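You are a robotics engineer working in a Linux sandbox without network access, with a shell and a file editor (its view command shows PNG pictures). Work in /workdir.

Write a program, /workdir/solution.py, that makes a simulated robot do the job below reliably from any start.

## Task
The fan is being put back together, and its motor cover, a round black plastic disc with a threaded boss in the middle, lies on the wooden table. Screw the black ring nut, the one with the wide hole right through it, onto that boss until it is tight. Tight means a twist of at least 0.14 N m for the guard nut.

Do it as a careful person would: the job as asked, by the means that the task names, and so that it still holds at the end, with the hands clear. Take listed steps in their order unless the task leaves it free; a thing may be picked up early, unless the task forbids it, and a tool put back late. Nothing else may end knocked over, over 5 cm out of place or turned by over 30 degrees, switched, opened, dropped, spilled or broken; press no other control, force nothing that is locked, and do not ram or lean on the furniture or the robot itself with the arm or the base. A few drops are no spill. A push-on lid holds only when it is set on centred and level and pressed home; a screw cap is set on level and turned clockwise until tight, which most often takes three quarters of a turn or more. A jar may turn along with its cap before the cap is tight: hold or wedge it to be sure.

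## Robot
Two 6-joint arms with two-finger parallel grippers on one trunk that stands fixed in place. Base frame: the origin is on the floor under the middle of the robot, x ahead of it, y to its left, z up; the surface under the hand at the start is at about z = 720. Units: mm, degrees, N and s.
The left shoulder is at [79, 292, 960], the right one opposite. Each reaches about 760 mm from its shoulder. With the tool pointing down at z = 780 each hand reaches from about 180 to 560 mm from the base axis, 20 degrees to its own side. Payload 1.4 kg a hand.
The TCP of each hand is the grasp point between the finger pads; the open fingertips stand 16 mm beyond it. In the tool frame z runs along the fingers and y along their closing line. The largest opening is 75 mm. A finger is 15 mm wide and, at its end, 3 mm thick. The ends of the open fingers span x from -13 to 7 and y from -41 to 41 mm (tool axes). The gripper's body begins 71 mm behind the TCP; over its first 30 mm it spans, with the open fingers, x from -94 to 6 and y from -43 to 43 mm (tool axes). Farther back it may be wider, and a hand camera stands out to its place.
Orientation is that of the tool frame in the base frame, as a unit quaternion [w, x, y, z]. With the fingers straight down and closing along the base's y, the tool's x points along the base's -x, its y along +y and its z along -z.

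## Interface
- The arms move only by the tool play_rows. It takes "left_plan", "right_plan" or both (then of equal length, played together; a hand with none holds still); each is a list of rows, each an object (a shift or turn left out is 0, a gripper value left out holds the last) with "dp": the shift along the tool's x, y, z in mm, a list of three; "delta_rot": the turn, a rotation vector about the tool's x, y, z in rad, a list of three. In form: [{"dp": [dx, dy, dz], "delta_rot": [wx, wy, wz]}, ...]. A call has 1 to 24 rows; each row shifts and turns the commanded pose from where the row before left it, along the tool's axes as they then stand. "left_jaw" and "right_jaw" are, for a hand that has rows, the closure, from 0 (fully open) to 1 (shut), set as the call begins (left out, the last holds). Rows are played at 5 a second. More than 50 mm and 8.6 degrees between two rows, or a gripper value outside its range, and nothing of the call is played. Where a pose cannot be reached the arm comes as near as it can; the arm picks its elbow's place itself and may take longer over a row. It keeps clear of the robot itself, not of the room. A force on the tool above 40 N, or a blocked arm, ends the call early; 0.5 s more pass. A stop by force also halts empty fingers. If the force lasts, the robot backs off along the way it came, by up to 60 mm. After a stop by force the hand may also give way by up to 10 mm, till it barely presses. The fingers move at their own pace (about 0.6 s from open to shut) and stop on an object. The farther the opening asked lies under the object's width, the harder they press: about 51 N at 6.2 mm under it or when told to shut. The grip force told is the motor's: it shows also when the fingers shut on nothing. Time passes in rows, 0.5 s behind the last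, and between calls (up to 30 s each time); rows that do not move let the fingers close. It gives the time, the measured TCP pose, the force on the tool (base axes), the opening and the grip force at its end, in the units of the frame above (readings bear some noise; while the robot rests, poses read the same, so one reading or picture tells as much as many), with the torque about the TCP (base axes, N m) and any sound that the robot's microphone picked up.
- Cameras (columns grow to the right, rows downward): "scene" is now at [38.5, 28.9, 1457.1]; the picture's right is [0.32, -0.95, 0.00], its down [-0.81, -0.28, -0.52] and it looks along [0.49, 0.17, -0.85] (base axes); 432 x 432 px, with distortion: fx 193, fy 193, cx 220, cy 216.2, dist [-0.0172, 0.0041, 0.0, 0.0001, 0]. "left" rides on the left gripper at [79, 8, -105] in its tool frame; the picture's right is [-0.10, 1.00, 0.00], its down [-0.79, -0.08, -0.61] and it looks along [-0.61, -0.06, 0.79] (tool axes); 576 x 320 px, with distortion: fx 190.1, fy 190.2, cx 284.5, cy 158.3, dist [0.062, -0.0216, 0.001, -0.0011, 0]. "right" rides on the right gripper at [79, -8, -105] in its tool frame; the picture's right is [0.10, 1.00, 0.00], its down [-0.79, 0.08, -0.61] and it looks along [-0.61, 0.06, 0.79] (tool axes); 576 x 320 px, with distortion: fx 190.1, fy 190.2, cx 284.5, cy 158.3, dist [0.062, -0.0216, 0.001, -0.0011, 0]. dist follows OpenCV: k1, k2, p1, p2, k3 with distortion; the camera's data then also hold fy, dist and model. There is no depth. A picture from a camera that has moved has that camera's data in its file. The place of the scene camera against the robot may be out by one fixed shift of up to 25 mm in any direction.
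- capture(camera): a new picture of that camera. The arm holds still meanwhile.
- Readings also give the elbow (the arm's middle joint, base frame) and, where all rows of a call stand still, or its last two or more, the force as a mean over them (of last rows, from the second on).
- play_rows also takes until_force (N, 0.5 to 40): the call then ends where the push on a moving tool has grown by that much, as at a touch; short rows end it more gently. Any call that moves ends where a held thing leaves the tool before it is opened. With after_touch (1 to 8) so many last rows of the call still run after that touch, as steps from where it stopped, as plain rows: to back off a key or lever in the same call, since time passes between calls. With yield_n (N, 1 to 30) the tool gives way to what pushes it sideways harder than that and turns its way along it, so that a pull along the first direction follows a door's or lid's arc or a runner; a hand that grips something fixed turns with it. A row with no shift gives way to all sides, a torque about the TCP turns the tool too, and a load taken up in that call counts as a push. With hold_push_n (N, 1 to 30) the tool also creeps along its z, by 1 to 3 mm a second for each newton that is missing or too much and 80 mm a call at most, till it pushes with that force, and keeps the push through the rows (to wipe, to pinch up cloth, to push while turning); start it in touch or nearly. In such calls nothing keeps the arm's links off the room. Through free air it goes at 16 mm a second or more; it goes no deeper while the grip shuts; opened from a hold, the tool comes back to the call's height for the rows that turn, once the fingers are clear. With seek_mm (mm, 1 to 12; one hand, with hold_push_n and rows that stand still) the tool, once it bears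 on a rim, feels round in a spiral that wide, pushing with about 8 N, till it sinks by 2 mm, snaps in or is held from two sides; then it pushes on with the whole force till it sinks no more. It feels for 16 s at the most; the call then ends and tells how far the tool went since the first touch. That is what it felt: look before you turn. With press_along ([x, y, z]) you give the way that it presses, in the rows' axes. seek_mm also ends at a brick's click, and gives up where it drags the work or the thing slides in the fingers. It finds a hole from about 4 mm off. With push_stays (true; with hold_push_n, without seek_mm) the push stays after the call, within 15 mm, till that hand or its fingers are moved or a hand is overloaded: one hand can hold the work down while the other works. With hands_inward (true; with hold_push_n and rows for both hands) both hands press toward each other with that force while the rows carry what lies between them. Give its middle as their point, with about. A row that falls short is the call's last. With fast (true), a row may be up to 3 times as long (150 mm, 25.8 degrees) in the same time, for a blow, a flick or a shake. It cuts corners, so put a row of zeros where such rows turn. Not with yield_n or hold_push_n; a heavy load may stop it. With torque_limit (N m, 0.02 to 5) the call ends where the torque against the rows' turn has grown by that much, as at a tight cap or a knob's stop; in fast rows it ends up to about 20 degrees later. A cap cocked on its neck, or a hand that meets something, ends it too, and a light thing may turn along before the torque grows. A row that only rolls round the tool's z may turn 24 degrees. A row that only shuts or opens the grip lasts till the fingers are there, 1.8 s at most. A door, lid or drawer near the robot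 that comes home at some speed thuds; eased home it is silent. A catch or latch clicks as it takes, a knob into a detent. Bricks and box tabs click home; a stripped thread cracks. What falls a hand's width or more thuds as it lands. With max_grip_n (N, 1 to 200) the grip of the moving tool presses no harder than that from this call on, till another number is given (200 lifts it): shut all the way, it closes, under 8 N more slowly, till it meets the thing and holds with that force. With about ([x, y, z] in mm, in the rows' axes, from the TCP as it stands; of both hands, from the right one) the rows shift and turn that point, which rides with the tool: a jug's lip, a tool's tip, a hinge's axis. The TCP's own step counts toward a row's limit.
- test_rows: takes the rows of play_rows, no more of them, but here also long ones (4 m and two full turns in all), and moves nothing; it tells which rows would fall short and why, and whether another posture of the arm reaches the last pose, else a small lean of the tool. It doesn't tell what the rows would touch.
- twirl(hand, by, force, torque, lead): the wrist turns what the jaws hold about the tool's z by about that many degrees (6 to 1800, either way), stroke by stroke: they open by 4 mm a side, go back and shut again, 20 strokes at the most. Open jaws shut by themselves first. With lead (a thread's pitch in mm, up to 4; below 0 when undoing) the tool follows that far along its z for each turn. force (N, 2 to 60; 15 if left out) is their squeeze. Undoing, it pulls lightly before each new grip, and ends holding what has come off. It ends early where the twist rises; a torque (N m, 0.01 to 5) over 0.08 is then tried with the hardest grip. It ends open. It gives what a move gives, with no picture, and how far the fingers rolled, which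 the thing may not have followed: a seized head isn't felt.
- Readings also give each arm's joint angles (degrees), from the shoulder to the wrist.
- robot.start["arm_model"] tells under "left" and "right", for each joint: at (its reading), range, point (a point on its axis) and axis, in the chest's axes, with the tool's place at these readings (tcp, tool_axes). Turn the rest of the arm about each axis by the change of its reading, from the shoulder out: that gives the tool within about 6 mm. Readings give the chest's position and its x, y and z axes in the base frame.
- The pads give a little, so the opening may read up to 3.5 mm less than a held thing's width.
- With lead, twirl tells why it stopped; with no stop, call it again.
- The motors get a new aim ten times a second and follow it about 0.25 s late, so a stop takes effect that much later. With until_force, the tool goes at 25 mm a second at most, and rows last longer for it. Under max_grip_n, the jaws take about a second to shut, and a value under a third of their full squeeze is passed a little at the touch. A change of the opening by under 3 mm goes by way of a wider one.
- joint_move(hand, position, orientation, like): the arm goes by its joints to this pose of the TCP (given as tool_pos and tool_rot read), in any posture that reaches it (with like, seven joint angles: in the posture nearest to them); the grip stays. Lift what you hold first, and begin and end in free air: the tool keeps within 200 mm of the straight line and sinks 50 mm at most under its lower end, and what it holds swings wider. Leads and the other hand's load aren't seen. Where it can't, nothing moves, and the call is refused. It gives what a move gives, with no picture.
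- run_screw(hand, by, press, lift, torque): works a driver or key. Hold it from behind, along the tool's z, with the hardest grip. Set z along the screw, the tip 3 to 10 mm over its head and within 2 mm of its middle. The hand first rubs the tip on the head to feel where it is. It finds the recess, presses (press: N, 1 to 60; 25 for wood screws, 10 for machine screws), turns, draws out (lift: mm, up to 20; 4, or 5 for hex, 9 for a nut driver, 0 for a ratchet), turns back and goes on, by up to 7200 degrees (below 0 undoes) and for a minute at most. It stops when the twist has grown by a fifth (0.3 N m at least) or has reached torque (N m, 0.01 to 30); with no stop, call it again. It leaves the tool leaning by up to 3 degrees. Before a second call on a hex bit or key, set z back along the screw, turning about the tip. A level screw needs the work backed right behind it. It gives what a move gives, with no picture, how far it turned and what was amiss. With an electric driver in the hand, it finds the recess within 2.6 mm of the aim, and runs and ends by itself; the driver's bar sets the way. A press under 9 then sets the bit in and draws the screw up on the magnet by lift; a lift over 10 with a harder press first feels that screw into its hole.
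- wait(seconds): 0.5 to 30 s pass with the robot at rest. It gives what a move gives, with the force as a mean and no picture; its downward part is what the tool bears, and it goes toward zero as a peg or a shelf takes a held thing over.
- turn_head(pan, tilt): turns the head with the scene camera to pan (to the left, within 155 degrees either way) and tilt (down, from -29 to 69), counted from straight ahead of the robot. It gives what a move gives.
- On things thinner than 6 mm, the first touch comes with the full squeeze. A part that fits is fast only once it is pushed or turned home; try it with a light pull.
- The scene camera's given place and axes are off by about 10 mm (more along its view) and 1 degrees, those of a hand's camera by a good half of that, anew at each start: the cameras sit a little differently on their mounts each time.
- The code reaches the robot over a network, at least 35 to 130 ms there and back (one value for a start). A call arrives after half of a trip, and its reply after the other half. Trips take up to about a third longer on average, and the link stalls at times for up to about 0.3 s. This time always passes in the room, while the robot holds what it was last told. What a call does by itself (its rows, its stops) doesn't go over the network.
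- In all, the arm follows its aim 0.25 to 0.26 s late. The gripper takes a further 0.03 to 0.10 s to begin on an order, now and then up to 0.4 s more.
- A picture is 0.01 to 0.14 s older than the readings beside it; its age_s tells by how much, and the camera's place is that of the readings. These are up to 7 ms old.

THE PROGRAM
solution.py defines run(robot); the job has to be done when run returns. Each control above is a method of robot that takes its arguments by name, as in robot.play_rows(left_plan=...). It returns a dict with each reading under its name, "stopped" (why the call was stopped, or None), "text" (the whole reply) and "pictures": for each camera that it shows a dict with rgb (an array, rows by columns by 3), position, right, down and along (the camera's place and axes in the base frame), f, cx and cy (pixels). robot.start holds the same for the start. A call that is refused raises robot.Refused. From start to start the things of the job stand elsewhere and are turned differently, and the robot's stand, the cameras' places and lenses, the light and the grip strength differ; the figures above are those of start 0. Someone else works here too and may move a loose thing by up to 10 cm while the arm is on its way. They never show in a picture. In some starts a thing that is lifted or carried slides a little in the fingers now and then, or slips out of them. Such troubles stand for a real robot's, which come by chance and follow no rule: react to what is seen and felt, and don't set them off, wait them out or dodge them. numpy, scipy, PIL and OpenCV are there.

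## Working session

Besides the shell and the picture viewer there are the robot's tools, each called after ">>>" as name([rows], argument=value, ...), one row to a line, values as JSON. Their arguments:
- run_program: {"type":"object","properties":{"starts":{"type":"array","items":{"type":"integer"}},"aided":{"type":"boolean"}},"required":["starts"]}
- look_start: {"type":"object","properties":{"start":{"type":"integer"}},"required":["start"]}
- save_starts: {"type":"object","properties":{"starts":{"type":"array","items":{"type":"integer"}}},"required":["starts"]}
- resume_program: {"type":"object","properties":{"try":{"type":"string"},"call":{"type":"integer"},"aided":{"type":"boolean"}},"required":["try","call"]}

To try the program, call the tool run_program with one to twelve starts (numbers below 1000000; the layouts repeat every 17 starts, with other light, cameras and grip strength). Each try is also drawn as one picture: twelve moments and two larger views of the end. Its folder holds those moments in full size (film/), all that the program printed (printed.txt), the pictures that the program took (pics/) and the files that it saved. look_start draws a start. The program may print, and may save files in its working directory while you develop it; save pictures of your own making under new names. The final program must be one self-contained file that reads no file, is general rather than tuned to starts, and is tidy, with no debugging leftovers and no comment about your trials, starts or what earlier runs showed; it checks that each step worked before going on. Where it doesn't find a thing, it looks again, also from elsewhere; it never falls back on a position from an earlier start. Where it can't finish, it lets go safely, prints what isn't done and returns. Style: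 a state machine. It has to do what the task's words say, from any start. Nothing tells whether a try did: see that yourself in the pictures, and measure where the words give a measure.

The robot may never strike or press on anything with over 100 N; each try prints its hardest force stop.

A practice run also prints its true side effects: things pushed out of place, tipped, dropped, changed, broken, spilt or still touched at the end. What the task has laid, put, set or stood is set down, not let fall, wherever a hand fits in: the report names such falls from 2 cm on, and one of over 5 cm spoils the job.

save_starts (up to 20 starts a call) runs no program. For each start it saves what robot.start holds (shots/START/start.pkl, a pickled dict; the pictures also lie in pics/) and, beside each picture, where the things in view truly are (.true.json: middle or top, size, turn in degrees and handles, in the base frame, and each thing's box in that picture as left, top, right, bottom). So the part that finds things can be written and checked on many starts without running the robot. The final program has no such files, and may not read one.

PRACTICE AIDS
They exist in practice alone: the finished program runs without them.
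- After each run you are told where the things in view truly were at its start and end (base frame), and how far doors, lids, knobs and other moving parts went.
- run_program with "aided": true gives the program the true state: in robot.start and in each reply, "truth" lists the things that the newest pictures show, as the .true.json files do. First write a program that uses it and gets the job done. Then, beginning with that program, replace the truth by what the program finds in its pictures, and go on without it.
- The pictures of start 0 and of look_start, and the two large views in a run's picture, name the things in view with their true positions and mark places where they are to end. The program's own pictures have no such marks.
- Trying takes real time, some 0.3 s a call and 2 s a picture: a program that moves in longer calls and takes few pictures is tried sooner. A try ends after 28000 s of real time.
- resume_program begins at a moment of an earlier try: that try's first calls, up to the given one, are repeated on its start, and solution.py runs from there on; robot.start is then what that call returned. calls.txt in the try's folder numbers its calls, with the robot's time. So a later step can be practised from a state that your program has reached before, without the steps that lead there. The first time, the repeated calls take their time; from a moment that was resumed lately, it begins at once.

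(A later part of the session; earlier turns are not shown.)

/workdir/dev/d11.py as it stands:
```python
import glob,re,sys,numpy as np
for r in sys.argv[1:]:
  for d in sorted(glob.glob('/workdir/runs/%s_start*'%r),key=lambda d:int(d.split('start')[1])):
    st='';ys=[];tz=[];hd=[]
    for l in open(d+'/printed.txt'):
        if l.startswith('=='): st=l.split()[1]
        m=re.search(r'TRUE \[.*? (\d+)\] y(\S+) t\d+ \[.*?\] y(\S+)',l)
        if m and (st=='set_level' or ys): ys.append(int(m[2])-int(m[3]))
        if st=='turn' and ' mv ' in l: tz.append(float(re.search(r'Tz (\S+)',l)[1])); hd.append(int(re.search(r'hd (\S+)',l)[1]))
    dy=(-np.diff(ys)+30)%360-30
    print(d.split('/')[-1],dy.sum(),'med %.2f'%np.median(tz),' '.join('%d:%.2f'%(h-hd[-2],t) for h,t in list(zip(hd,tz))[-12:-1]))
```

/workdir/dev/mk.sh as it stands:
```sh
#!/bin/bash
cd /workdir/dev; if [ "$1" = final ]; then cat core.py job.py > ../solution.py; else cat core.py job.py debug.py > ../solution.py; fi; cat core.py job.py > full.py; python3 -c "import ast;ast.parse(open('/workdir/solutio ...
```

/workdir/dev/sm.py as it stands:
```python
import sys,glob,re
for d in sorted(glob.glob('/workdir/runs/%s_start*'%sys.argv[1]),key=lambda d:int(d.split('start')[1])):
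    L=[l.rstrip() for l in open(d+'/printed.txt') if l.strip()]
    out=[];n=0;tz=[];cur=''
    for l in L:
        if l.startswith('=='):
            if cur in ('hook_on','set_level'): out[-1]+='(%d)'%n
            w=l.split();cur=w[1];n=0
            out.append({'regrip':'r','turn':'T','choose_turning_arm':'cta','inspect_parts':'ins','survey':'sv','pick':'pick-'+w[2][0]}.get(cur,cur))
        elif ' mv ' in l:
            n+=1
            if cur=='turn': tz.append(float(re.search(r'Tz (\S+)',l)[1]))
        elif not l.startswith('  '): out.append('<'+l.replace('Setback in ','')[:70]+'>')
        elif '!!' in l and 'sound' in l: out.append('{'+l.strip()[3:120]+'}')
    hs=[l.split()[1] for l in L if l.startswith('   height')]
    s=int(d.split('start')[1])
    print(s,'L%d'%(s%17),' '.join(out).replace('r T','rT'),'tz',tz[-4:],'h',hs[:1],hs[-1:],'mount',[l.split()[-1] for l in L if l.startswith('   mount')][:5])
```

```bash
cd /workdir/dev; python3 sm.py 030 | sed 's/<Done: the nut is screwed down tight on the cover.>//; s/ mount.*//'; python3 d11.py 030 | cut -c1-25; cp core.py core_v4.py; cp job.py job_v4.py; ./mk.sh final; grep -nE "DEBUG|pickle|truth|open\(" ../solution.py; md5sum ../solution.py; tail -4 ../solution.py
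```

```text
1 L1 sv ins pick-r carry hook_on(4) set_level(1) T cta make_room cta rT rT rT rT rT rT rT rT finish  tz [0.3, 0.31, 0.46, -0.01] h ['21.25'] ['14.5']
18 L1 sv ins pick-r carry hook_on(4) set_level(1) T cta make_room cta rT rT rT rT rT rT rT rT finish  tz [0.26, 0.31, 0.39, -0.05] h ['21.25'] ['15.0']
35 L1 sv ins pick-r carry hook_on(4) set_level(1) T cta make_room cta rT rT rT rT rT rT rT rT finish  tz [0.28, 0.41, 0.41, 0.02] h ['21.25'] ['15.0']
36 L2 sv ins pick-r carry hand_on put_down sv ins pick-l carry hook_on(4) set_level(1) T cta rT rT rT rT rT finish  tz [0.29, 0.42, 0.44, 0.05] h ['20.75'] ['15.5']
52 L1 sv ins pick-r carry hook_on(4) set_level(1) T cta make_room cta rT rT rT rT rT rT rT rT finish  tz [0.29, 0.44, 0.39, -0.03] h ['21.25'] ['15.0']
69 L1 sv ins pick-r carry hook_on(4) set_level(1) T cta make_room cta rT rT rT rT rT rT cta rT rT finish  tz [0.29, 0.42, 0.4, 0.02] h ['21.25'] ['15.25']
030_start1 899 med 0.08 2
030_start18 900 med 0.08 
030_start35 901 med 0.08 
030_start36 901 med 0.08 
030_start52 900 med 0.08 
030_start69 900 med 0.09 
d8cf2c9244516600ff44a5aa2ca3573e  ../solution.py


def run(robot):
    Job(robot).run()
```

```bash
cd /workdir && md5sum solution.py && wc -l solution.py && cat solution.py | head -400
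```

```text
d8cf2c9244516600ff44a5aa2ca3573e  solution.py
1174 solution.py
"""Screw the fan's ring nut on to the threaded boss of the motor cover until it is tight.

The head camera finds both parts roughly. The arms are soft and their readings are off, so every fine
move is made relative to the parts' outlines as the working hand's camera sees them. Lengths are in mm,
headings and leans in degrees.
"""
from contextlib import suppress
from copy import copy
from itertools import groupby, product

import cv2
import numpy as np
from scipy import ndimage
from scipy.optimize import lsq_linear
from scipy.spatial.transform import Rotation

# The parts, in mm. A solid is a list of rings: inner radius, outer radius, bottom, top.
TABLE_Z = 720.0
NUT_HEIGHT, NUT_HOLE, NUT_BODY, NUT_FLANGE, NUT_RIB = 15.5, 20.0, 28.6, 32.7, 33.5
COVER_RIM, COVER_SEAT, COVER_HEIGHT = 63.0, 12.0, 32.0
NUT_SOLID = [(NUT_HOLE, NUT_FLANGE, 0, 2.5), (NUT_HOLE, NUT_BODY, 0, NUT_HEIGHT)]
COVER_SOLID = [(0, COVER_RIM, 0, 2), (0, 41, 0, COVER_SEAT), (0, 20, 0, COVER_HEIGHT)]

# A finger's outline as its hand's camera sees it: tool x, y outward from the pad, tool z.
FINGER = np.array([(-28, -0.2, -18), (-14, -0.8, 0), (-5, -0.1, 14), (1, -0.1, 16), (7.2, 0, 15.5),
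                   (7.2, 2.5, 15.5), (7.2, 4.3, 6), (7.2, 6.2, -6), (7.2, 10, -18), (7.2, 21.9, -46)])
FINGER_SAMPLES = (8, 8, 3, 2, 4, 4, 5, 6, 12)
GRIP_POINT = np.array([0.0, 0.0, 9.5])

AHEAD, UP = np.array([1.0, 0.0, 0.0]), np.array([0.0, 0.0, 1.0])
CLOCK = np.radians(np.arange(0, 360, 30))
WORK_CENTRE = np.array([480.0, 0.0, TABLE_Z])

# Heights of the nut's underside over the table, in mm.
CARRY_HEIGHT, HOOKED, ON_THREAD, SEATED = 44.0, 27.5, 22.0, 15.0
PITCH = 2.5
HOOK_TILT = 8.0

# How the nut can lie on or against the cover, from screwed down, over hanging on the boss and leaning
# on the boss or the seat, to flat beside it: distance and height of its underside's middle, outward tilt.
RESTS = np.array([(0, SEATED, 0), (0, ON_THREAD, 0), (0.5, 25, 12), (2.5, 26, 28), (10, 27, 32), (27, 22, 38),
                  (34, 22, 36), (50, 7.5, 15), (62, 6.5, 13), (76, 2, 4), (94, 0, 0), (110, 0, 0)])

# Pressing down while turning makes the table hold the cover against the twist.
TURN_PUSH = 22.0  # N
# N m over the twist of the free-running nut, with room for noise above the 0.14 that counts as tight:
# a sharp rise as the nut comes to its stop, or a lasting one should the cover turn along before that.
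SHARP_TWIST, LASTING_TWIST = 0.26, 0.19

ELBOW = 2  # Its place among an arm's moving joints.
REACH, EASY_REACH = 615.0, 450.0
LEANS = (14, 20, 25, 30, 35, 40, 7, 0)  # In order of preference.
LOW_LEAN = 30
LEAST_STROKE, SHORT_STROKE, LONG_STROKE = 4, 8, 13  # Counts of free headings, 10 degrees apart.
MAX_SETBACKS, MAX_STEPS = 10, 150


# ---------------------------------------------------------------- geometry

def unit(v):
    v = np.asarray(v, float)
    return v / np.maximum(np.linalg.norm(v, axis=-1, keepdims=True), 1e-9)


def rot(vector):
    return Rotation.from_rotvec(vector).as_matrix()


def rotvec(matrix):
    return Rotation.from_matrix(matrix).as_rotvec()


def spin(degrees):
    return rot(UP * np.radians(degrees))


def wrap(degrees, period=360.0):
    return (degrees + period / 2) % period - period / 2


def angle_between(a, b):
    return np.degrees(np.arctan2(np.linalg.norm(np.cross(a, b)), a @ b))


def circle(radius, height, angles):
    return np.stack([radius * np.cos(angles), radius * np.sin(angles), height + 0 * angles], -1)


def cylinder(radius, bottom, top):
    angles = np.radians(np.arange(0, 360, 15))
    return np.vstack([circle(radius, bottom, angles), circle(radius, top, angles)])


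class Pose:
    """A rigid frame: origin p and axes R (as columns)."""

    def __init__(self, p=(0, 0, 0), R=np.eye(3)):
        self.p, self.R = np.array(p, float), np.array(R, float)

    def __matmul__(self, other):
        return Pose(self.p + self.R @ other.p, self.R @ other.R)

    def __call__(self, points):
        return np.asarray(points, float) @ self.R.T + self.p

    def inv(self):
        return Pose(-self.R.T @ self.p, self.R.T)

    def shifted(self, by):
        return Pose(self.p + by, self.R)

    @property
    def axis(self):
        return self.R[:, 2]


def grasp(point, heading, lean):
    """The tool pose with its grip point at point, the fingers leaning out towards heading."""
    R = spin(heading) @ rot([0, -np.radians(lean), 0]) @ np.diag([-1.0, 1.0, -1.0])
    return Pose(np.asarray(point, float) - R @ GRIP_POINT, R)


def heading_of(tool):
    return np.degrees(np.arctan2(-tool.R[0, 1], tool.R[1, 1]))


def lean_of(tool):
    return np.degrees(np.arctan2(-tool.R[2, 0], -tool.R[2, 2]))


def lies_flat(part):
    """Whether a measured pose is plausible for something that lies on the table."""
    return angle_between(part.axis, UP) < 12 and -22 < part.p[2] - TABLE_Z < 35


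def resting_poses():
    """Every pose, in the cover's frame, in which the nut may lie on or against the cover."""
    rests = np.vstack([np.linspace(a, b, 6, endpoint=False) for a, b in zip(RESTS, RESTS[1:])])
    turns = [Pose(R=spin(angle)) for angle in range(0, 360, 3)]
    return [turn @ Pose((distance, 0, height), rot([0, np.radians(tilt), 0]))
            for distance, height, tilt in rests for turn in turns]


# ---------------------------------------------------------------- outlines

def blocked(solid, eye, points, ribs=False):
    """Which sight lines from eye through points meet the solid."""
    way = (points - eye) / (points[:, 2:] - eye[2])
    hit = np.zeros(len(points), bool)
    for inner, outer, bottom, top in solid:
        cut = eye + way * (np.linspace(bottom, top, 9)[:, None, None] - eye[2])
        radius = np.hypot(cut[..., 0], cut[..., 1])
        hit |= ((radius >= inner) & (radius <= outer)).any(0)
        if ribs:
            off_rib = np.abs(wrap(np.degrees(np.arctan2(cut[..., 1], cut[..., 0])), 60))
            hit |= ((radius >= outer) & (radius <= NUT_RIB + 1) & (off_rib < 6)).any(0)
    return hit


def ring_outline(solid, edges, eye, ribs=False, count=72):
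    """Points and tangents of those circular edges that stand against the background."""
    angles = np.linspace(0, 2 * np.pi, count, endpoint=False)
    points, tangents = [], []
    for radius, height, side in edges:
        free = ~blocked(solid, eye, circle(radius + 0.1 * side, height, angles), ribs)
        free &= ~blocked(solid, eye, circle(radius + 3 * side, height, angles), ribs)
        points.append(circle(radius, height, angles[free]))
        tangents.append(circle(-side, 0, angles[free] + np.pi / 2))
    return np.vstack(points), np.vstack(tangents)


def cover_outline(eye):
    return ring_outline(COVER_SOLID, [(COVER_RIM, 0, 1), (COVER_RIM, 2, 1)], eye, count=120)


def nut_outline(eye, ribs=False):
    edges = [(NUT_FLANGE, 0, 1), (NUT_FLANGE, 2.5, 1), (NUT_BODY, NUT_HEIGHT, 1),
             (NUT_HOLE, 0, -1), (NUT_HOLE, NUT_HEIGHT, -1)]
    return ring_outline(NUT_SOLID, edges, eye, ribs)


def ribbed_nut_outline(eye):
    return nut_outline(eye, ribs=True)


def finger_outline(width):
    points, tangents = [], []
    for side in (-1, 1):
        corners = (FINGER + [0, width / 2, 0]) * [1, side, 1]
        for a, b, count in zip(corners[:-1], corners[1:], FINGER_SAMPLES):
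            spread = 0.3 if np.linalg.norm(b - a) < 4 else 1.0
            share = 0.5 + spread * ((np.arange(count) + 0.5) / count - 0.5)
            points.append(a + (b - a) * share[:, None])
            tangents.append(np.tile(unit(b - a) * side, (count, 1)))
    return np.vstack(points), np.vstack(tangents)


# ---------------------------------------------------------------- pictures

def lattice(*spans):
    """All points of a box grid; each span is (half extent, step)."""
    axes = [np.arange(-(half // step), half // step + 1) * step for half, step in spans]
    return np.stack(np.meshgrid(*axes, indexing="ij"), -1).reshape(-1, len(spans)).astype(float)


class View:
    """One picture with its camera, in which dark outlines are searched and fitted."""

    def __init__(self, picture, mount=Pose()):
        axes = np.array([picture["right"], picture["down"], picture["along"]], float).T
        self.camera = Pose(picture["position"], rot(rotvec(axes))) @ mount
        self.focal = np.array([picture["f"], picture.get("fy", picture["f"])], float)
        self.centre = np.array([picture["cx"], picture["cy"]], float)
        self.lens = np.array(picture.get("dist", np.zeros(5)), float)
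        self.rgb = np.asarray(picture["rgb"])
        smooth = cv2.GaussianBlur(self.rgb.astype(np.float32), (0, 0), 1.5)
        self.brown = (smooth[..., 0] - smooth[..., 2]) / (smooth.sum(-1) + 30)
        # Bright and brown is high, dark and grey is low, so that shadowed wood stays apart from black.
        self.tone = self.rgb.astype(np.float32) @ np.array([0.8, 0.2, -0.5], np.float32)
        self.log_tone = np.log(np.maximum(cv2.GaussianBlur(self.tone, (0, 0), 0.7), 0) + 8)
        self.usable = np.zeros(self.tone.shape, np.uint8)
        self.usable[3:-3, 3:-3] = 1

    def copy(self):
        twin = copy(self)
        twin.usable = self.usable.copy()
        return twin

    def project(self, points):
        local = self.camera.inv()(points)
        depth = np.maximum(local[..., 2], 1.0)
        x, y = local[..., 0] / depth, local[..., 1] / depth
        r2 = np.minimum(x * x + y * y, 3.6)
        k1, k2, p1, p2, k3 = self.lens
        gain = 1 + r2 * (k1 + r2 * (k2 + r2 * k3)) + 2 * np.clip(p1 * y + p2 * x, -0.1, 0.1)
        return np.stack([x * gain + p2 * r2, y * gain + p1 * r2], -1) * self.focal + self.centre

    @staticmethod
    def sample(image, pixels, order=1):
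        return ndimage.map_coordinates(image, [pixels[..., 1], pixels[..., 0]], order=order, mode="nearest")

    def rise(self, image, pixels, way):
        """How much the image rises across these pixels in that direction."""
        return np.maximum(self.sample(image, pixels + way) - self.sample(image, pixels - way), 0)

    def sees(self, pixels):
        return self.sample(self.usable, pixels, 0) > 0

    def hide(self, points, margin=3):
        """Leave the convex hull of these points out of every search."""
        hull = cv2.convexHull(np.clip(self.project(points), -3000, 3000).round().astype(np.int32))
        cv2.fillPoly(self.usable, [hull], 0)
        cv2.polylines(self.usable, [hull], True, 0, 2 * margin)

    def hide_fingers(self, tool, width):
        root = np.array([(-60, 0, -45), (7, 27, -57), (7, 0, -70)])
        for side in (-1, 1):
            for part in (FINGER[1:-1], np.vstack([FINGER[[0, 1, -2, -1]], root])):
                self.hide(tool((part + [0, width / 2, 0]) * [1, side, 1]))
        self.hide(tool([(7, y, z) for y in (-62, 0, 62) for z in (-51, -110)]))

    def hide_cover(self, cover):
        for _, radius, bottom, top in COVER_SOLID:
            self.hide(cover(cylinder(radius, bottom, top)), 2)

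    def brownness(self, points):
        """How much like bare wood the picture is at each of these points that it shows."""
        pixels = self.project(points)
        return self.sample(self.brown, pixels[self.sees(pixels)])

    def spot(self, body, surround, hole=None):
        """Where on the table something dark of this shape lies on lighter ground; None if nowhere."""
        places = lattice((330, 3), (450, 3), (0, 1)) + WORK_CENTRE
        places = places[self.sees(self.project(places))]

        def tones(points):
            return np.sort(self.sample(self.log_tone, self.project(places[:, None] + points)), 1)

        dark = tones(body)
        contrast = tones(surround)[:, 2] - dark[:, -len(body) // 6]
        if hole is not None:
            contrast = np.minimum(contrast, 2 * (tones(hole)[:, 0] - dark.mean(1)))
        for best in np.argsort(-contrast)[:60]:
            ground = self.brownness(places[best] + surround)
            if contrast[best] > 0.3 and (ground > 0.06).sum() >= 0.6 * len(surround):
                return Pose(places[best])
        return None

    def spot_nut(self):
        return self.spot(circle(25, 10, CLOCK), circle(46, 6, CLOCK), [UP * 8])

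    def spot_cover(self):
        return self.spot(np.vstack([circle(52, 1, CLOCK), circle(28, 12, CLOCK[::2])]), circle(74, 1, CLOCK))

    def edge_normals(self, points, tangents):
        pixels = self.project(points)
        along = unit(self.project(points + 0.3 * tangents) - pixels)
        return pixels, np.stack([along[:, 1], -along[:, 0]], -1)

    def search(self, outline, pose, shifts, gap=2.0, contrast=0.5):
        """The shift of pose at which the outline best parts dark from light."""
        points, tangents = outline(pose.inv()(self.camera.p))
        points, tangents = pose(points[::2]), tangents[::2] @ pose.R.T
        normals = self.edge_normals(points, tangents)[1] * gap
        pixels = self.project(points + shifts[:, None])
        score = np.where(self.sees(pixels), np.tanh(self.rise(self.log_tone, pixels, normals) / contrast), 0.3).sum(1)
        return pose.shifted(shifts[score.argmax()])

    def find_edges(self, pixels, normals, reach):
        """The offset of the best dark-to-light step along each normal, and whether it is distinct."""
        offsets = np.arange(-reach - 2.5, reach + 2.55, 0.1)
        profile = self.sample(self.tone, pixels[:, None] + normals[:, None] * offsets[:, None])
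        slope = ndimage.gaussian_filter1d(profile, 7, order=1, axis=1)
        best = slope[:, 25:-25].argmax(1) + 25
        rows = np.arange(len(pixels))
        ratio = (profile[rows, best + 20] + 8) / (np.maximum(profile[rows, best - 20], 0) + 8)
        return offsets[best], (ratio > 1.15) & (np.abs(offsets[best]) < reach - 0.05)

    def fit(self, outline, pose, slack_mm=10.0, slack_deg=(4.0, 4.0, 0.01), reaches=(4, 3, 2, 2)):
        """Pull the outline on to the picture's edges.

        Returns the pose, the share of the visible outline that met an edge, and the share visible.
        """
        stiffness = 1 / np.r_[[slack_mm] * 3, np.radians(slack_deg)] ** 2
        nudges = np.diag([0.05] * 3 + [0.0005] * 3)
        change, support, visible = np.zeros(6), 0.0, 0.0

        def moved(by):
            return pose @ Pose(by[:3], rot(by[3:]))

        for reach in reaches:
            now = moved(change)
            points, tangents = outline(now.inv()(self.camera.p))
            pixels, normals = self.edge_normals(now(points), tangents @ now.R.T)
            seen = self.sees(pixels)
            if seen.sum() < 12:
                return pose, 0.0, 0.0
            offsets, distinct = self.find_edges(pixels, normals, reach)
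            edges = pixels + normals * offsets[:, None]

            def misfit(by):
                return ((self.project(moved(by)(points)) - edges) * normals).sum(1)

            for scale in (reach / 2, reach / 4, reach / 6):
                miss = misfit(change)
                slopes = np.stack([(misfit(change + n) - miss) / n.sum() for n in nudges], 1)
                weighted = slopes.T * (seen & distinct) / (scale ** 2 + miss ** 2) * scale ** 2 / 0.5 ** 2
                change -= np.linalg.solve(weighted @ slopes + np.diag(stiffness),
                                          weighted @ miss + stiffness * change)
            support = (distinct & (np.abs(misfit(change)) < 0.8))[seen].mean()
            visible = seen.mean()
        return moved(change), support, visible

    def turn_to_ribs(self, nut):
        """The nut's pose turned about its axis so that its x points at a rib."""
        eye = nut.inv()(self.camera.p)
        angles = np.radians(np.arange(360.0))
        total, count = np.zeros(60), np.zeros(60)
        for radius, height in ((31, 14.5), (32.5, 14.5), (32, 11)):
            points = circle(radius, height, angles)
            pixels = self.project(nut(points))
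            use = self.sees(pixels) & ~blocked(NUT_SOLID, eye, points)
            if use.any():
                tone = self.sample(self.log_tone, pixels)
                total += (use * (tone - tone[use].mean())).reshape(6, 60).sum(0)
                count += use.reshape(6, 60).sum(0)
        tone = ndimage.gaussian_filter1d(total / (count + 1), 1.5, mode="wrap")
        return nut @ Pose(R=spin(wrap(tone.argmin(), 60)))

    def rough_shifts(self, pose, span):
        """Trial shifts across and along the line of sight to pose."""
        sight = unit(pose.p - self.camera.p)
        across = unit(np.cross(sight, self.camera.R[:, 1]))
        step = max(1.5, 2 * np.linalg.norm(pose.p - self.camera.p) / self.focal[0])
        grid = lattice((span, step), (span, step), (min(span, 20), 4 * step))
        return grid @ np.array([across, np.cross(sight, across), sight])

    def measure_nut(self, guess, span, slack_deg=4.0):
        slack = (slack_deg, slack_deg, 0.01)
        nut = self.search(nut_outline, guess, self.rough_shifts(guess, span))
        nut = self.turn_to_ribs(self.fit(nut_outline, nut, slack_deg=slack)[0])
        return self.fit(ribbed_nut_outline, nut, slack_deg=slack, reaches=(2, 2))

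    def measure_cover(self, guess, span):
        return self.fit(cover_outline, self.search(cover_outline, guess, self.rough_shifts(guess, span)))

    def measure_nut_height(self, cover):
        """How high the nut sits on the boss, from its top edge against the table; None if that is not seen."""
        self.hide(cover(cylinder(COVER_RIM, 0, 2)), 2)
        heights, contrasts = np.arange(SEATED - 2, COVER_HEIGHT + 4, 0.25), []
        for height in heights:
            nut = cover @ Pose(UP * height)
            points, tangents = ring_outline(NUT_SOLID, [(NUT_BODY, NUT_HEIGHT, 1)], nut.inv()(self.camera.p))
            pixels, normals = self.edge_normals(nut(points), tangents @ nut.R.T)
            against_wood = self.sees(pixels) & (self.rise(self.brown, pixels, 2 * normals) > 0.02)
            contrasts.append(self.rise(self.tone, pixels, normals) @ against_wood)
        return heights[np.argmax(contrasts)] if max(contrasts) > 250 else None

    def rate_rests(self, cover, rests):
        """How well a nut in each of these poses on the cover explains what stands out against the table."""
```

>>> run_program(starts=[102,103,104,105,106,107,108,109,110,111,112,113])

```text
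start 102: the program ran to its end; ended at 281 s after 316 calls; force stops 0; side effects: none; picture: runs/031_start102/film.png
truly, at the start (base frame, mm): motor cover middle [328.0, -1.0, 736.0], turned -25.0 degrees; guard nut middle [530.0, -35.0, 728.0], turned -45.0 degrees; grease brush middle [307.0, 307.0, 724.0], turned -45.0 degrees; spinner nut middle [445.0, 262.0, 733.0], turned -45.0 degrees; steel parts dish middle [502.0, 177.0, 733.0], turned -45.0 degrees; right table drawer middle [608.0, -166.0, 611.0], slid to 0.0 (shut 0.0, open 300.0); small oil cup middle [262.0, 403.0, 734.0], turned -45.0 degrees
truly, at the end (base frame, mm): motor cover middle [328.0, -4.0, 736.0], turned -24.0 degrees; grease brush middle [307.0, 307.0, 724.0], turned -45.0 degrees; small oil cup middle [262.0, 403.0, 734.0], turned -45.0 degrees; spinner nut middle [445.0, 262.0, 733.0], turned -45.0 degrees; rim ring clip middle [325.0, 515.0, 727.0], turned to 80.0 degrees (shut 0.0, open 80.0); steel parts dish middle [502.0, 177.0, 733.0], turned -45.0 degrees; guard nut middle [328.0, -4.0, 743.0], turned -148.0 degrees; left table drawer middle [286.0, 155.0, 611.0], slid to 0.0 (shut 0.0, open 300.0)
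truly, parts that move: right table drawer slides from 0 (shut) to 300 (open) mm: 0 at the start, 0 to 0 on the way, 0 at the end; rim ring clip turns from 0 (shut) to 80 (open) degrees: 80 at the start, 80 to 80 on the way, 80 at the end; left table drawer slides from 0 (shut) to 300 (open) mm: 0 at the start, 0 to 0 on the way, 0 at the end
Done: the nut is screwed down tight on the cover.

start 103: the program ran to its end; ended at 360 s after 602 calls; force stops 0; side effects: none; picture: runs/031_start103/film.png
truly, at the start (base frame, mm): motor cover middle [267.0, 42.0, 736.0], turned 91.0 degrees; grease brush middle [343.0, 272.0, 724.0], turned -45.0 degrees; spinner nut middle [481.0, 226.0, 733.0], turned -45.0 degrees; guard nut middle [566.0, -71.0, 728.0], turned -45.0 degrees; steel parts dish middle [537.0, 141.0, 733.0], turned -45.0 degrees; small oil cup middle [297.0, 368.0, 734.0], turned -45.0 degrees; left table drawer middle [322.0, 120.0, 611.0], slid to 0.0 (shut 0.0, open 300.0); right table drawer middle [643.0, -202.0, 611.0], slid to 0.0 (shut 0.0, open 300.0); rim ring clip middle [360.0, 479.0, 727.0], turned to 80.0 degrees (shut 0.0, open 80.0)
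truly, at the end (base frame, mm): motor cover middle [274.0, 28.0, 736.0], turned 93.0 degrees; small oil cup middle [297.0, 368.0, 734.0], turned -45.0 degrees; grease brush middle [343.0, 272.0, 724.0], turned -45.0 degrees; rim ring clip middle [360.0, 479.0, 727.0], turned to 80.0 degrees (shut 0.0, open 80.0); spinner nut middle [481.0, 226.0, 733.0], turned -45.0 degrees; guard nut middle [274.0, 28.0, 743.0], turned -116.0 degrees; steel parts dish middle [537.0, 141.0, 733.0], turned -45.0 degrees; left table drawer middle [322.0, 120.0, 611.0], slid to 0.0 (shut 0.0, open 300.0)
truly, parts that move: left table drawer slides from 0 (shut) to 300 (open) mm: 0 at the start, 0 to 0 on the way, 0 at the end; right table drawer slides from 0 (shut) to 300 (open) mm: 0 at the start, 0 to 0 on the way, 0 at the end; rim ring clip turns from 0 (shut) to 80 (open) degrees: 80 at the start, 80 to 80 on the way, 80 at the end
Done: the nut is screwed down tight on the cover.

start 104: the program ran to its end; ended at 346 s after 417 calls; force stops 0; side effects: none; picture: runs/031_start104/film.png
truly, at the start (base frame, mm): motor cover middle [547.0, 146.0, 736.0], turned -1.0 degrees; guard nut middle [550.0, -150.0, 728.0], turned -90.0 degrees; right table drawer middle [512.0, -298.0, 611.0], slid to 0.0 (shut 0.0, open 300.0)
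truly, at the end (base frame, mm): motor cover middle [551.0, 139.0, 736.0], turned 0.0 degrees; guard nut middle [551.0, 139.0, 743.0], turned 105.0 degrees; right table drawer middle [512.0, -298.0, 611.0], slid to 0.0 (shut 0.0, open 300.0); grease brush middle [634.0, 250.0, 724.0], turned -90.0 degrees; left table drawer middle [512.0, 157.0, 611.0], slid to 0.0 (shut 0.0, open 300.0); small oil cup middle [670.0, 350.0, 734.0], turned -90.0 degrees
truly, parts that move: right table drawer slides from 0 (shut) to 300 (open) mm: 0 at the start, 0 to 0 on the way, 0 at the end; left table drawer slides from 0 (shut) to 300 (open) mm: 0 at the start, 0 to 0 on the way, 0 at the end; rim ring clip turns from 0 (shut) to 80 (open) degrees: 80 at the start, 80 to 80 on the way, 80 at the end
Done: the nut is screwed down tight on the cover.

start 105: the program ran to its end; ended at 309 s after 334 calls; force stops 0; side effects: none; picture: runs/031_start105/film.png
truly, at the start (base frame, mm): motor cover middle [339.0, 87.0, 736.0], turned 156.0 degrees; grease brush middle [342.0, 272.0, 724.0], turned -45.0 degrees; spinner nut middle [481.0, 226.0, 733.0], turned -45.0 degrees; small oil cup middle [297.0, 368.0, 734.0], turned -45.0 degrees; steel parts dish middle [537.0, 142.0, 733.0], turned -45.0 degrees; left table drawer middle [322.0, 120.0, 611.0], slid to 0.0 (shut 0.0, open 300.0); guard nut middle [566.0, -70.0, 728.0], turned -45.0 degrees; rim ring clip middle [360.0, 480.0, 727.0], turned to 80.0 degrees (shut 0.0, open 80.0)
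truly, at the end (base frame, mm): motor cover middle [326.0, 81.0, 736.0], turned 158.0 degrees; small oil cup middle [297.0, 368.0, 734.0], turned -45.0 degrees; grease brush middle [342.0, 272.0, 724.0], turned -45.0 degrees; spinner nut middle [481.0, 226.0, 733.0], turned -45.0 degrees; rim ring clip middle [360.0, 480.0, 727.0], turned to 80.0 degrees (shut 0.0, open 80.0); guard nut middle [326.0, 81.0, 743.0], turned -179.0 degrees; steel parts dish middle [537.0, 142.0, 733.0], turned -45.0 degrees; left table drawer middle [322.0, 120.0, 611.0], slid to 0.0 (shut 0.0, open 300.0)
truly, parts that move: left table drawer slides from 0 (shut) to 300 (open) mm: 0 at the start, 0 to 0 on the way, 0 at the end; rim ring clip turns from 0 (shut) to 80 (open) degrees: 80 at the start, 80 to 80 on the way, 80 at the end
Done: the nut is screwed down tight on the cover.

start 106: the program ran to its end; ended at 305 s after 336 calls; force stops 0; side effects: none; picture: runs/031_start106/film.png
truly, at the start (base frame, mm): motor cover middle [305.0, -11.0, 736.0], turned 63.0 degrees; spinner nut middle [481.0, 226.0, 733.0], turned -45.0 degrees; grease brush middle [343.0, 272.0, 724.0], turned -45.0 degrees; steel parts dish middle [537.0, 141.0, 733.0], turned -45.0 degrees; small oil cup middle [297.0, 368.0, 734.0], turned -45.0 degrees; left table drawer middle [322.0, 120.0, 611.0], slid to 0.0 (shut 0.0, open 300.0); guard nut middle [566.0, -71.0, 728.0], turned -45.0 degrees; rim ring clip middle [360.0, 479.0, 727.0], turned to 80.0 degrees (shut 0.0, open 80.0)
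truly, at the end (base frame, mm): motor cover middle [306.0, -17.0, 736.0], turned 64.0 degrees; small oil cup middle [297.0, 368.0, 734.0], turned -45.0 degrees; grease brush middle [343.0, 272.0, 724.0], turned -45.0 degrees; rim ring clip middle [360.0, 479.0, 727.0], turned to 80.0 degrees (shut 0.0, open 80.0); spinner nut middle [481.0, 226.0, 733.0], turned -45.0 degrees; guard nut middle [306.0, -17.0, 743.0], turned -134.0 degrees; steel parts dish middle [537.0, 141.0, 733.0], turned -45.0 degrees; left table drawer middle [322.0, 120.0, 611.0], slid to 0.0 (shut 0.0, open 300.0)
truly, parts that move: left table drawer slides from 0 (shut) to 300 (open) mm: 0 at the start, 0 to 0 on the way, 0 at the end; rim ring clip turns from 0 (shut) to 80 (open) degrees: 80 at the start, 80 to 80 on the way, 80 at the end; right table drawer slides from 0 (shut) to 300 (open) mm: 0 at the start, 0 to 0 on the way, 0 at the end
Done: the nut is screwed down tight on the cover.

start 107: the program ran to its end; ended at 303 s after 332 calls; force stops 0; side effects: none; picture: runs/031_start107/film.png
truly, at the start (base frame, mm): motor cover middle [383.0, -40.0, 736.0], turned -73.0 degrees; grease brush middle [343.0, 272.0, 724.0], turned -45.0 degrees; spinner nut middle [481.0, 226.0, 733.0], turned -45.0 degrees; steel parts dish middle [537.0, 141.0, 733.0], turned -45.0 degrees; left table drawer middle [322.0, 120.0, 611.0], slid to 0.0 (shut 0.0, open 300.0); guard nut middle [566.0, -71.0, 728.0], turned -45.0 degrees; small oil cup middle [297.0, 368.0, 734.0], turned -45.0 degrees; rim ring clip middle [360.0, 479.0, 727.0], turned to 80.0 degrees (shut 0.0, open 80.0); right table drawer middle [643.0, -202.0, 611.0], slid to 0.0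 (shut 0.0, open 300.0)
truly, at the end (base frame, mm): motor cover middle [382.0, -38.0, 736.0], turned -72.0 degrees; small oil cup middle [297.0, 368.0, 734.0], turned -45.0 degrees; grease brush middle [343.0, 272.0, 724.0], turned -45.0 degrees; spinner nut middle [481.0, 226.0, 733.0], turned -45.0 degrees; rim ring clip middle [360.0, 479.0, 727.0], turned to 80.0 degrees (shut 0.0, open 80.0); guard nut middle [382.0, -38.0, 743.0], turned 170.0 degrees; steel parts dish middle [537.0, 141.0, 733.0], turned -45.0 degrees; left table drawer middle [322.0, 120.0, 611.0], slid to 0.0 (shut 0.0, open 300.0)
truly, parts that move: left table drawer slides from 0 (shut) to 300 (open) mm: 0 at the start, 0 to 0 on the way, 0 at the end; rim ring clip turns from 0 (shut) to 80 (open) degrees: 80 at the start, 80 to 80 on the way, 80 at the end; right table drawer slides from 0 (shut) to 300 (open) mm: 0 at the start, 0 to 0 on the way, 0 at the end
Done: the nut is screwed down tight on the cover.

start 108: the program ran to its end; ended at 290 s after 300 calls; force stops 0; side effects: none; picture: runs/031_start108/film.png
truly, at the start (base frame, mm): motor cover middle [470.0, 85.0, 736.0], turned 132.0 degrees; guard nut middle [566.0, 0.0, 728.0], turned -45.0 degrees; grease brush middle [343.0, 343.0, 724.0], turned -45.0 degrees; spinner nut middle [481.0, 297.0, 733.0], turned -45.0 degrees; steel parts dish middle [537.0, 212.0, 733.0], turned -45.0 degrees; small oil cup middle [297.0, 438.0, 734.0], turned -45.0 degrees; left table drawer middle [322.0, 191.0, 611.0], slid to 0.0 (shut 0.0, open 300.0); right table drawer middle [643.0, -131.0, 611.0], slid to 0.0 (shut 0.0, open 300.0)
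truly, at the end (base frame, mm): motor cover middle [461.0, 88.0, 736.0], turned 128.0 degrees; grease brush middle [343.0, 343.0, 724.0], turned -45.0 degrees; small oil cup middle [297.0, 438.0, 734.0], turned -45.0 degrees; spinner nut middle [481.0, 297.0, 733.0], turned -45.0 degrees; steel parts dish middle [537.0, 212.0, 733.0], turned -45.0 degrees; guard nut middle [461.0, 88.0, 743.0], turned 142.0 degrees; left table drawer middle [322.0, 191.0, 611.0], slid to 0.0 (shut 0.0, open 300.0)
truly, parts that move: left table drawer slides from 0 (shut) to 300 (open) mm: 0 at the start, 0 to 0 on the way, 0 at the end; right table drawer slides from 0 (shut) to 300 (open) mm: 0 at the start, 0 to 0 on the way, 0 at the end; rim ring clip turns from 0 (shut) to 80 (open) degrees: 80 at the start, 80 to 80 on the way, 80 at the end
Done: the nut is screwed down tight on the cover.

start 109: the program ran to its end; ended at 312 s after 335 calls; force stops 0; side effects: none; picture: runs/031_start109/film.png
truly, at the start (base frame, mm): motor cover middle [320.0, 26.0, 736.0], turned 132.0 degrees; spinner nut middle [481.0, 226.0, 733.0], turned -45.0 degrees; grease brush middle [342.0, 272.0, 724.0], turned -45.0 degrees; steel parts dish middle [537.0, 142.0, 733.0], turned -45.0 degrees; left table drawer middle [322.0, 120.0, 611.0], slid to 0.0 (shut 0.0, open 300.0); small oil cup middle [297.0, 368.0, 734.0], turned -45.0 degrees; guard nut middle [566.0, -70.0, 728.0], turned -45.0 degrees; rim ring clip middle [360.0, 480.0, 727.0], turned to 80.0 degrees (shut 0.0, open 80.0)
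truly, at the end (base frame, mm): motor cover middle [322.0, 19.0, 736.0], turned 132.0 degrees; small oil cup middle [297.0, 368.0, 734.0], turned -45.0 degrees; grease brush middle [342.0, 272.0, 724.0], turned -45.0 degrees; rim ring clip middle [360.0, 480.0, 727.0], turned to 80.0 degrees (shut 0.0, open 80.0); spinner nut middle [481.0, 226.0, 733.0], turned -45.0 degrees; guard nut middle [322.0, 19.0, 743.0], turned -131.0 degrees; steel parts dish middle [537.0, 142.0, 733.0], turned -45.0 degrees; left table drawer middle [322.0, 120.0, 611.0], slid to 0.0 (shut 0.0, open 300.0)
truly, parts that move: left table drawer slides from 0 (shut) to 300 (open) mm: 0 at the start, 0 to 0 on the way, 0 at the end; rim ring clip turns from 0 (shut) to 80 (open) degrees: 80 at the start, 80 to 80 on the way, 80 at the end; right table drawer slides from 0 (shut) to 300 (open) mm: 0 at the start, 0 to 0 on the way, 0 at the end
Done: the nut is screwed down tight on the cover.

start 110: the program ran to its end; ended at 300 s after 317 calls; force stops 0; side effects: none; picture: runs/031_start110/film.png
truly, at the start (base frame, mm): motor cover middle [425.0, 30.0, 736.0], turned 19.0 degrees; spinner nut middle [481.0, 226.0, 733.0], turned -45.0 degrees; grease brush middle [343.0, 272.0, 724.0], turned -45.0 degrees; steel parts dish middle [537.0, 141.0, 733.0], turned -45.0 degrees; small oil cup middle [297.0, 368.0, 734.0], turned -45.0 degrees; left table drawer middle [322.0, 120.0, 611.0], slid to 0.0 (shut 0.0, open 300.0); guard nut middle [566.0, -71.0, 728.0], turned -45.0 degrees; rim ring clip middle [360.0, 479.0, 727.0], turned to 80.0 degrees (shut 0.0, open 80.0)
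truly, at the end (base frame, mm): motor cover middle [423.0, 31.0, 736.0], turned 20.0 degrees; small oil cup middle [297.0, 368.0, 734.0], turned -45.0 degrees; grease brush middle [343.0, 272.0, 724.0], turned -45.0 degrees; spinner nut middle [481.0, 226.0, 733.0], turned -45.0 degrees; rim ring clip middle [360.0, 479.0, 727.0], turned to 80.0 degrees (shut 0.0, open 80.0); guard nut middle [423.0, 31.0, 743.0], turned 175.0 degrees; steel parts dish middle [537.0, 141.0, 733.0], turned -45.0 degrees; left table drawer middle [322.0, 120.0, 611.0], slid to 0.0 (shut 0.0, open 300.0)
truly, parts that move: left table drawer slides from 0 (shut) to 300 (open) mm: 0 at the start, 0 to 0 on the way, 0 at the end; rim ring clip turns from 0 (shut) to 80 (open) degrees: 80 at the start, 80 to 80 on the way, 80 at the end; right table drawer slides from 0 (shut) to 300 (open) mm: 0 at the start, 0 to 0 on the way, 0 at the end
Done: the nut is screwed down tight on the cover.

start 111: the program ran to its end; ended at 282 s after 309 calls; force stops 0; side effects: none; picture: runs/031_start111/film.png
truly, at the start (base frame, mm): motor cover middle [362.0, -61.0, 736.0], turned 129.0 degrees; grease brush middle [343.0, 272.0, 724.0], turned -45.0 degrees; spinner nut middle [481.0, 226.0, 733.0], turned -45.0 degrees; steel parts dish middle [537.0, 141.0, 733.0], turned -45.0 degrees; left table drawer middle [322.0, 120.0, 611.0], slid to 0.0 (shut 0.0, open 300.0); small oil cup middle [297.0, 368.0, 734.0], turned -45.0 degrees; guard nut middle [566.0, -71.0, 728.0], turned -45.0 degrees
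truly, at the end (base frame, mm): motor cover middle [357.0, -63.0, 736.0], turned 129.0 degrees; small oil cup middle [297.0, 368.0, 734.0], turned -45.0 degrees; grease brush middle [343.0, 272.0, 724.0], turned -45.0 degrees; spinner nut middle [481.0, 226.0, 733.0], turned -45.0 degrees; rim ring clip middle [360.0, 479.0, 727.0], turned to 80.0 degrees (shut 0.0, open 80.0); guard nut middle [357.0, -63.0, 743.0], turned 161.0 degrees; steel parts dish middle [537.0, 141.0, 733.0], turned -45.0 degrees; left table drawer middle [322.0, 120.0, 611.0], slid to 0.0 (shut 0.0, open 300.0)
truly, parts that move: left table drawer slides from 0 (shut) to 300 (open) mm: 0 at the start, 0 to 0 on the way, 0 at the end; rim ring clip turns from 0 (shut) to 80 (open) degrees: 80 at the start, 80 to 80 on the way, 80 at the end; right table drawer slides from 0 (shut) to 300 (open) mm: 0 at the start, 0 to 0 on the way, 0 at the end
Done: the nut is screwed down tight on the cover.

start 112: the program ran to its end; ended at 329 s after 334 calls; force stops 0; side effects: none; picture: runs/031_start112/film.png
truly, at the start (base frame, mm): motor cover middle [298.0, 102.0, 736.0], turned -17.0 degrees; grease brush middle [343.0, 272.0, 724.0], turned -45.0 degrees; spinner nut middle [481.0, 226.0, 733.0], turned -45.0 degrees; small oil cup middle [297.0, 368.0, 734.0], turned -45.0 degrees; guard nut middle [566.0, -71.0, 728.0], turned -45.0 degrees; steel parts dish middle [537.0, 141.0, 733.0], turned -45.0 degrees; left table drawer middle [322.0, 120.0, 611.0], slid to 0.0 (shut 0.0, open 300.0); rim ring clip middle [360.0, 479.0, 727.0], turned to 80.0 degrees (shut 0.0, open 80.0); right table drawer middle [643.0, -202.0, 611.0], slid to 0.0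 (shut 0.0, open 300.0)
truly, at the end (base frame, mm): motor cover middle [301.0, 100.0, 736.0], turned -18.0 degrees; small oil cup middle [297.0, 368.0, 734.0], turned -45.0 degrees; grease brush middle [343.0, 272.0, 724.0], turned -45.0 degrees; guard nut middle [301.0, 100.0, 743.0], turned -124.0 degrees; rim ring clip middle [360.0, 479.0, 727.0], turned to 80.0 degrees (shut 0.0, open 80.0); spinner nut middle [481.0, 226.0, 733.0], turned -45.0 degrees; steel parts dish middle [537.0, 141.0, 733.0], turned -45.0 degrees; left table drawer middle [322.0, 120.0, 611.0], slid to 0.0 (shut 0.0, open 300.0)
truly, parts that move: left table drawer slides from 0 (shut) to 300 (open) mm: 0 at the start, 0 to 0 on the way, 0 at the end; rim ring clip turns from 0 (shut) to 80 (open) degrees: 80 at the start, 80 to 80 on the way, 80 at the end; right table drawer slides from 0 (shut) to 300 (open) mm: 0 at the start, 0 to 0 on the way, 0 at the end
Done: the nut is screwed down tight on the cover.

start 113: the program ran to its end; ended at 271 s after 299 calls; force stops 0; side effects: none; picture: runs/031_start113/film.png
truly, at the start (base frame, mm): motor cover middle [395.0, 22.0, 736.0], turned -35.0 degrees; grease brush middle [343.0, 272.0, 724.0], turned -45.0 degrees; spinner nut middle [481.0, 226.0, 733.0], turned -45.0 degrees; steel parts dish middle [537.0, 141.0, 733.0], turned -45.0 degrees; small oil cup middle [297.0, 368.0, 734.0], turned -45.0 degrees; left table drawer middle [322.0, 120.0, 611.0], slid to 0.0 (shut 0.0, open 300.0); guard nut middle [566.0, -71.0, 728.0], turned -45.0 degrees; rim ring clip middle [360.0, 479.0, 727.0], turned to 80.0 degrees (shut 0.0, open 80.0)
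truly, at the end (base frame, mm): motor cover middle [387.0, 19.0, 736.0], turned -34.0 degrees; small oil cup middle [297.0, 368.0, 734.0], turned -45.0 degrees; grease brush middle [343.0, 272.0, 724.0], turned -45.0 degrees; rim ring clip middle [360.0, 479.0, 727.0], turned to 80.0 degrees (shut 0.0, open 80.0); spinner nut middle [481.0, 226.0, 733.0], turned -45.0 degrees; guard nut middle [387.0, 19.0, 743.0], turned 173.0 degrees; steel parts dish middle [537.0, 141.0, 733.0], turned -45.0 degrees; left table drawer middle [322.0, 120.0, 611.0], slid to 0.0 (shut 0.0, open 300.0)
truly, parts that move: left table drawer slides from 0 (shut) to 300 (open) mm: 0 at the start, 0 to 0 on the way, 0 at the end; rim ring clip turns from 0 (shut) to 80 (open) degrees: 80 at the start, 80 to 80 on the way, 80 at the end; right table drawer slides from 0 (shut) to 300 (open) mm: 0 at the start, 0 to 0 on the way, 0 at the end
Done: the nut is screwed down tight on the cover.
```

View /workdir/runs/031_start103/film.png

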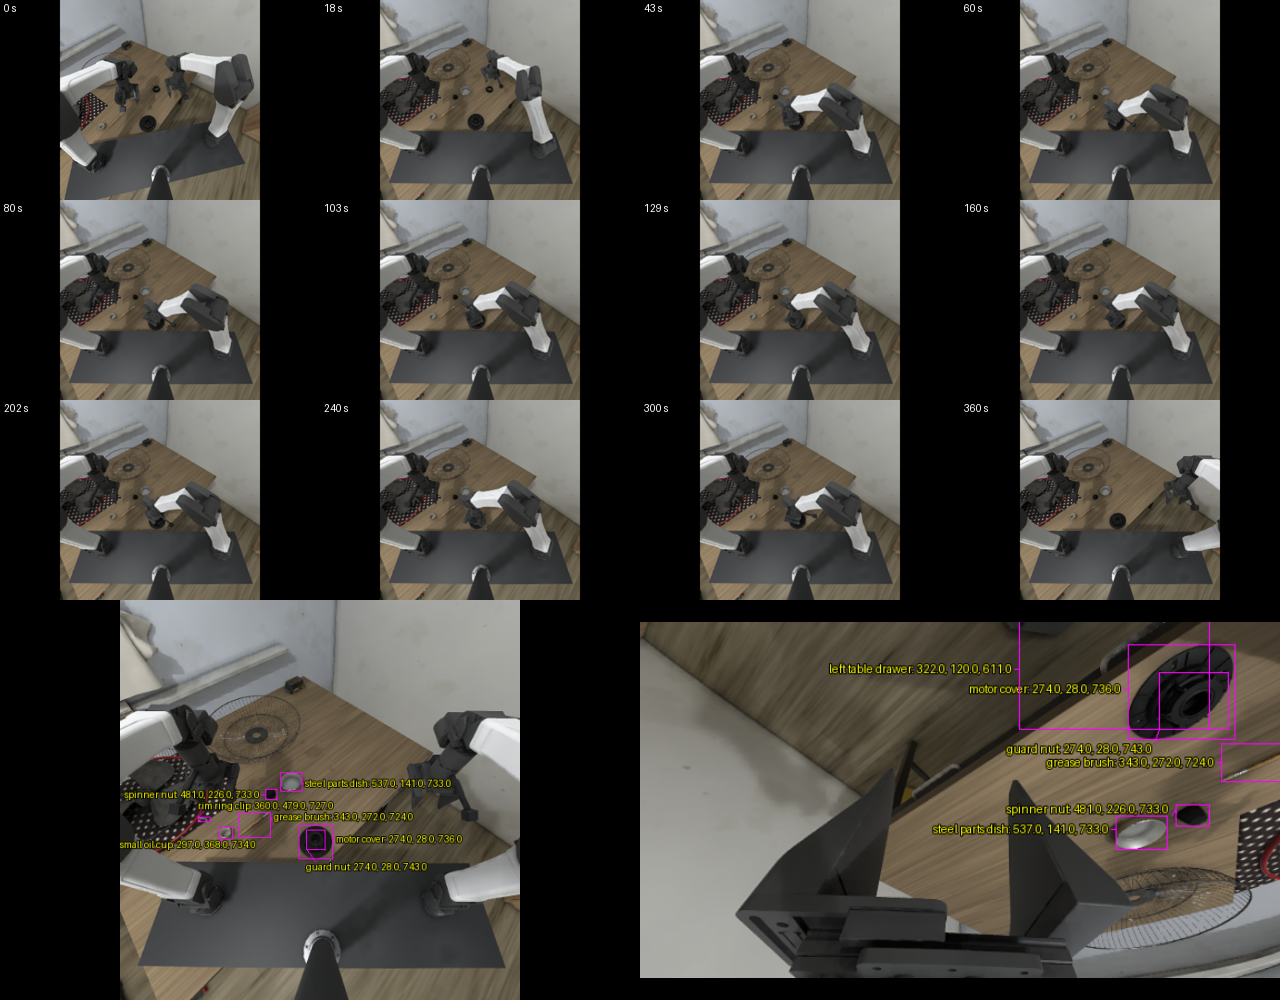

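```bash
cd /workdir && for d in runs/031_start*; do echo "$d: $(cat $d/printed.txt | tr '\n' '|')"; done; ls runs/031_start103; head -c 1500 runs/031_start103/calls.txt; echo; awk '{print $0}' runs/031_start103/calls.txt | grep -oE 'play_rows|test_rows|capture|joint_move|turn_head|wait|twirl' | sort | uniq -c; awk '{print $0}' runs/031_start102/calls.txt | grep -oE 'play_rows|test_rows|capture|joint_move|turn_head|wait|twirl' | sort | uniq -c
```

```text
runs/031_start102: Done: the nut is screwed down tight on the cover.|
runs/031_start103: Done: the nut is screwed down tight on the cover.|
runs/031_start104: Done: the nut is screwed down tight on the cover.|
runs/031_start105: Done: the nut is screwed down tight on the cover.|
runs/031_start106: Done: the nut is screwed down tight on the cover.|
runs/031_start107: Done: the nut is screwed down tight on the cover.|
runs/031_start108: Done: the nut is screwed down tight on the cover.|
runs/031_start109: Done: the nut is screwed down tight on the cover.|
runs/031_start110: Done: the nut is screwed down tight on the cover.|
runs/031_start111: Done: the nut is screwed down tight on the cover.|
runs/031_start112: Done: the nut is screwed down tight on the cover.|
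runs/031_start113: Done: the nut is screwed down tight on the cover.|
calls.txt
film
film.png
pics
printed.txt
solution.py
1 1.0 s joint_move
2 3.1 s wait
3 4.3 s joint_move
4 6.3 s wait
5 7.6 s turn_head
6 7.7 s capture
7 8.1 s test_rows
8 9.6 s joint_move
9 11.7 s wait
10 11.7 s capture
11 12.0 s test_rows
12 13.4 s joint_move
13 15.4 s wait
14 15.5 s capture
15 15.8 s test_rows
16 15.9 s test_rows
17 15.9 s test_rows
18 16.1 s test_rows
19 16.1 s test_rows
20 16.2 s test_rows
21 16.3 s test_rows
22 16.4 s test_rows
23 16.5 s test_rows
24 16.6 s test_rows
25 16.7 s test_rows
26 16.8 s test_rows
27 16.9 s test_rows
28 17.0 s test_rows
29 17.1 s test_rows
30 17.1 s test_rows
31 17.2 s test_rows
32 17.3 s test_rows
33 17.4 s test_rows
34 17.5 s test_rows
35 17.6 s test_rows
36 17.7 s test_rows
37 17.8 s test_rows
38 17.9 s test_rows
39 18.0 s test_rows
40 18.1 s test_rows
41 18.2 s test_rows
42 18.3 s test_rows
43 18.4 s test_rows
44 18.5 s test_rows
45 18.6 s test_rows
46 18.7 s test_rows
47 18.8 s test_rows
48 18.8 s test_rows
49 18.9 s test_rows
50 19.0 s test_rows
51 19.1 s test_rows
52 19.2 s test_rows
53 19.3 s test_rows
54 19.4 s test_rows
55 19.5 s test_rows
56 21.1 s play_rows
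57 21.2 s capture
58 22.7 s play_rows
59 22.8 s capture
60 24.2 s play_rows
61 24.3 s capture
62 25.7 s play_rows
63 25.8 s capture
64 27.7 s play_rows
65 29.1 s play_rows
66 29.1 s capture
67 30.4 s play_rows
68 30.5 s test_rows
69 30.6 s test_rows
70 30.7 s test_rows
71 30.8 s test_rows
72 30.9 s test_rows
73 30.9 s test_rows
74 31.1 s test_rows
75 31.1 s test_rows
76 31.2 s test_rows
77 31.3 s test_rows
78 31.4 s
     50 capture
      5 joint_move
    187 play_rows
    354 test_rows
      1 turn_head
      5 wait
     37 capture
      5 joint_move
    158 play_rows
    110 test_rows
      1 turn_head
      5 wait
```

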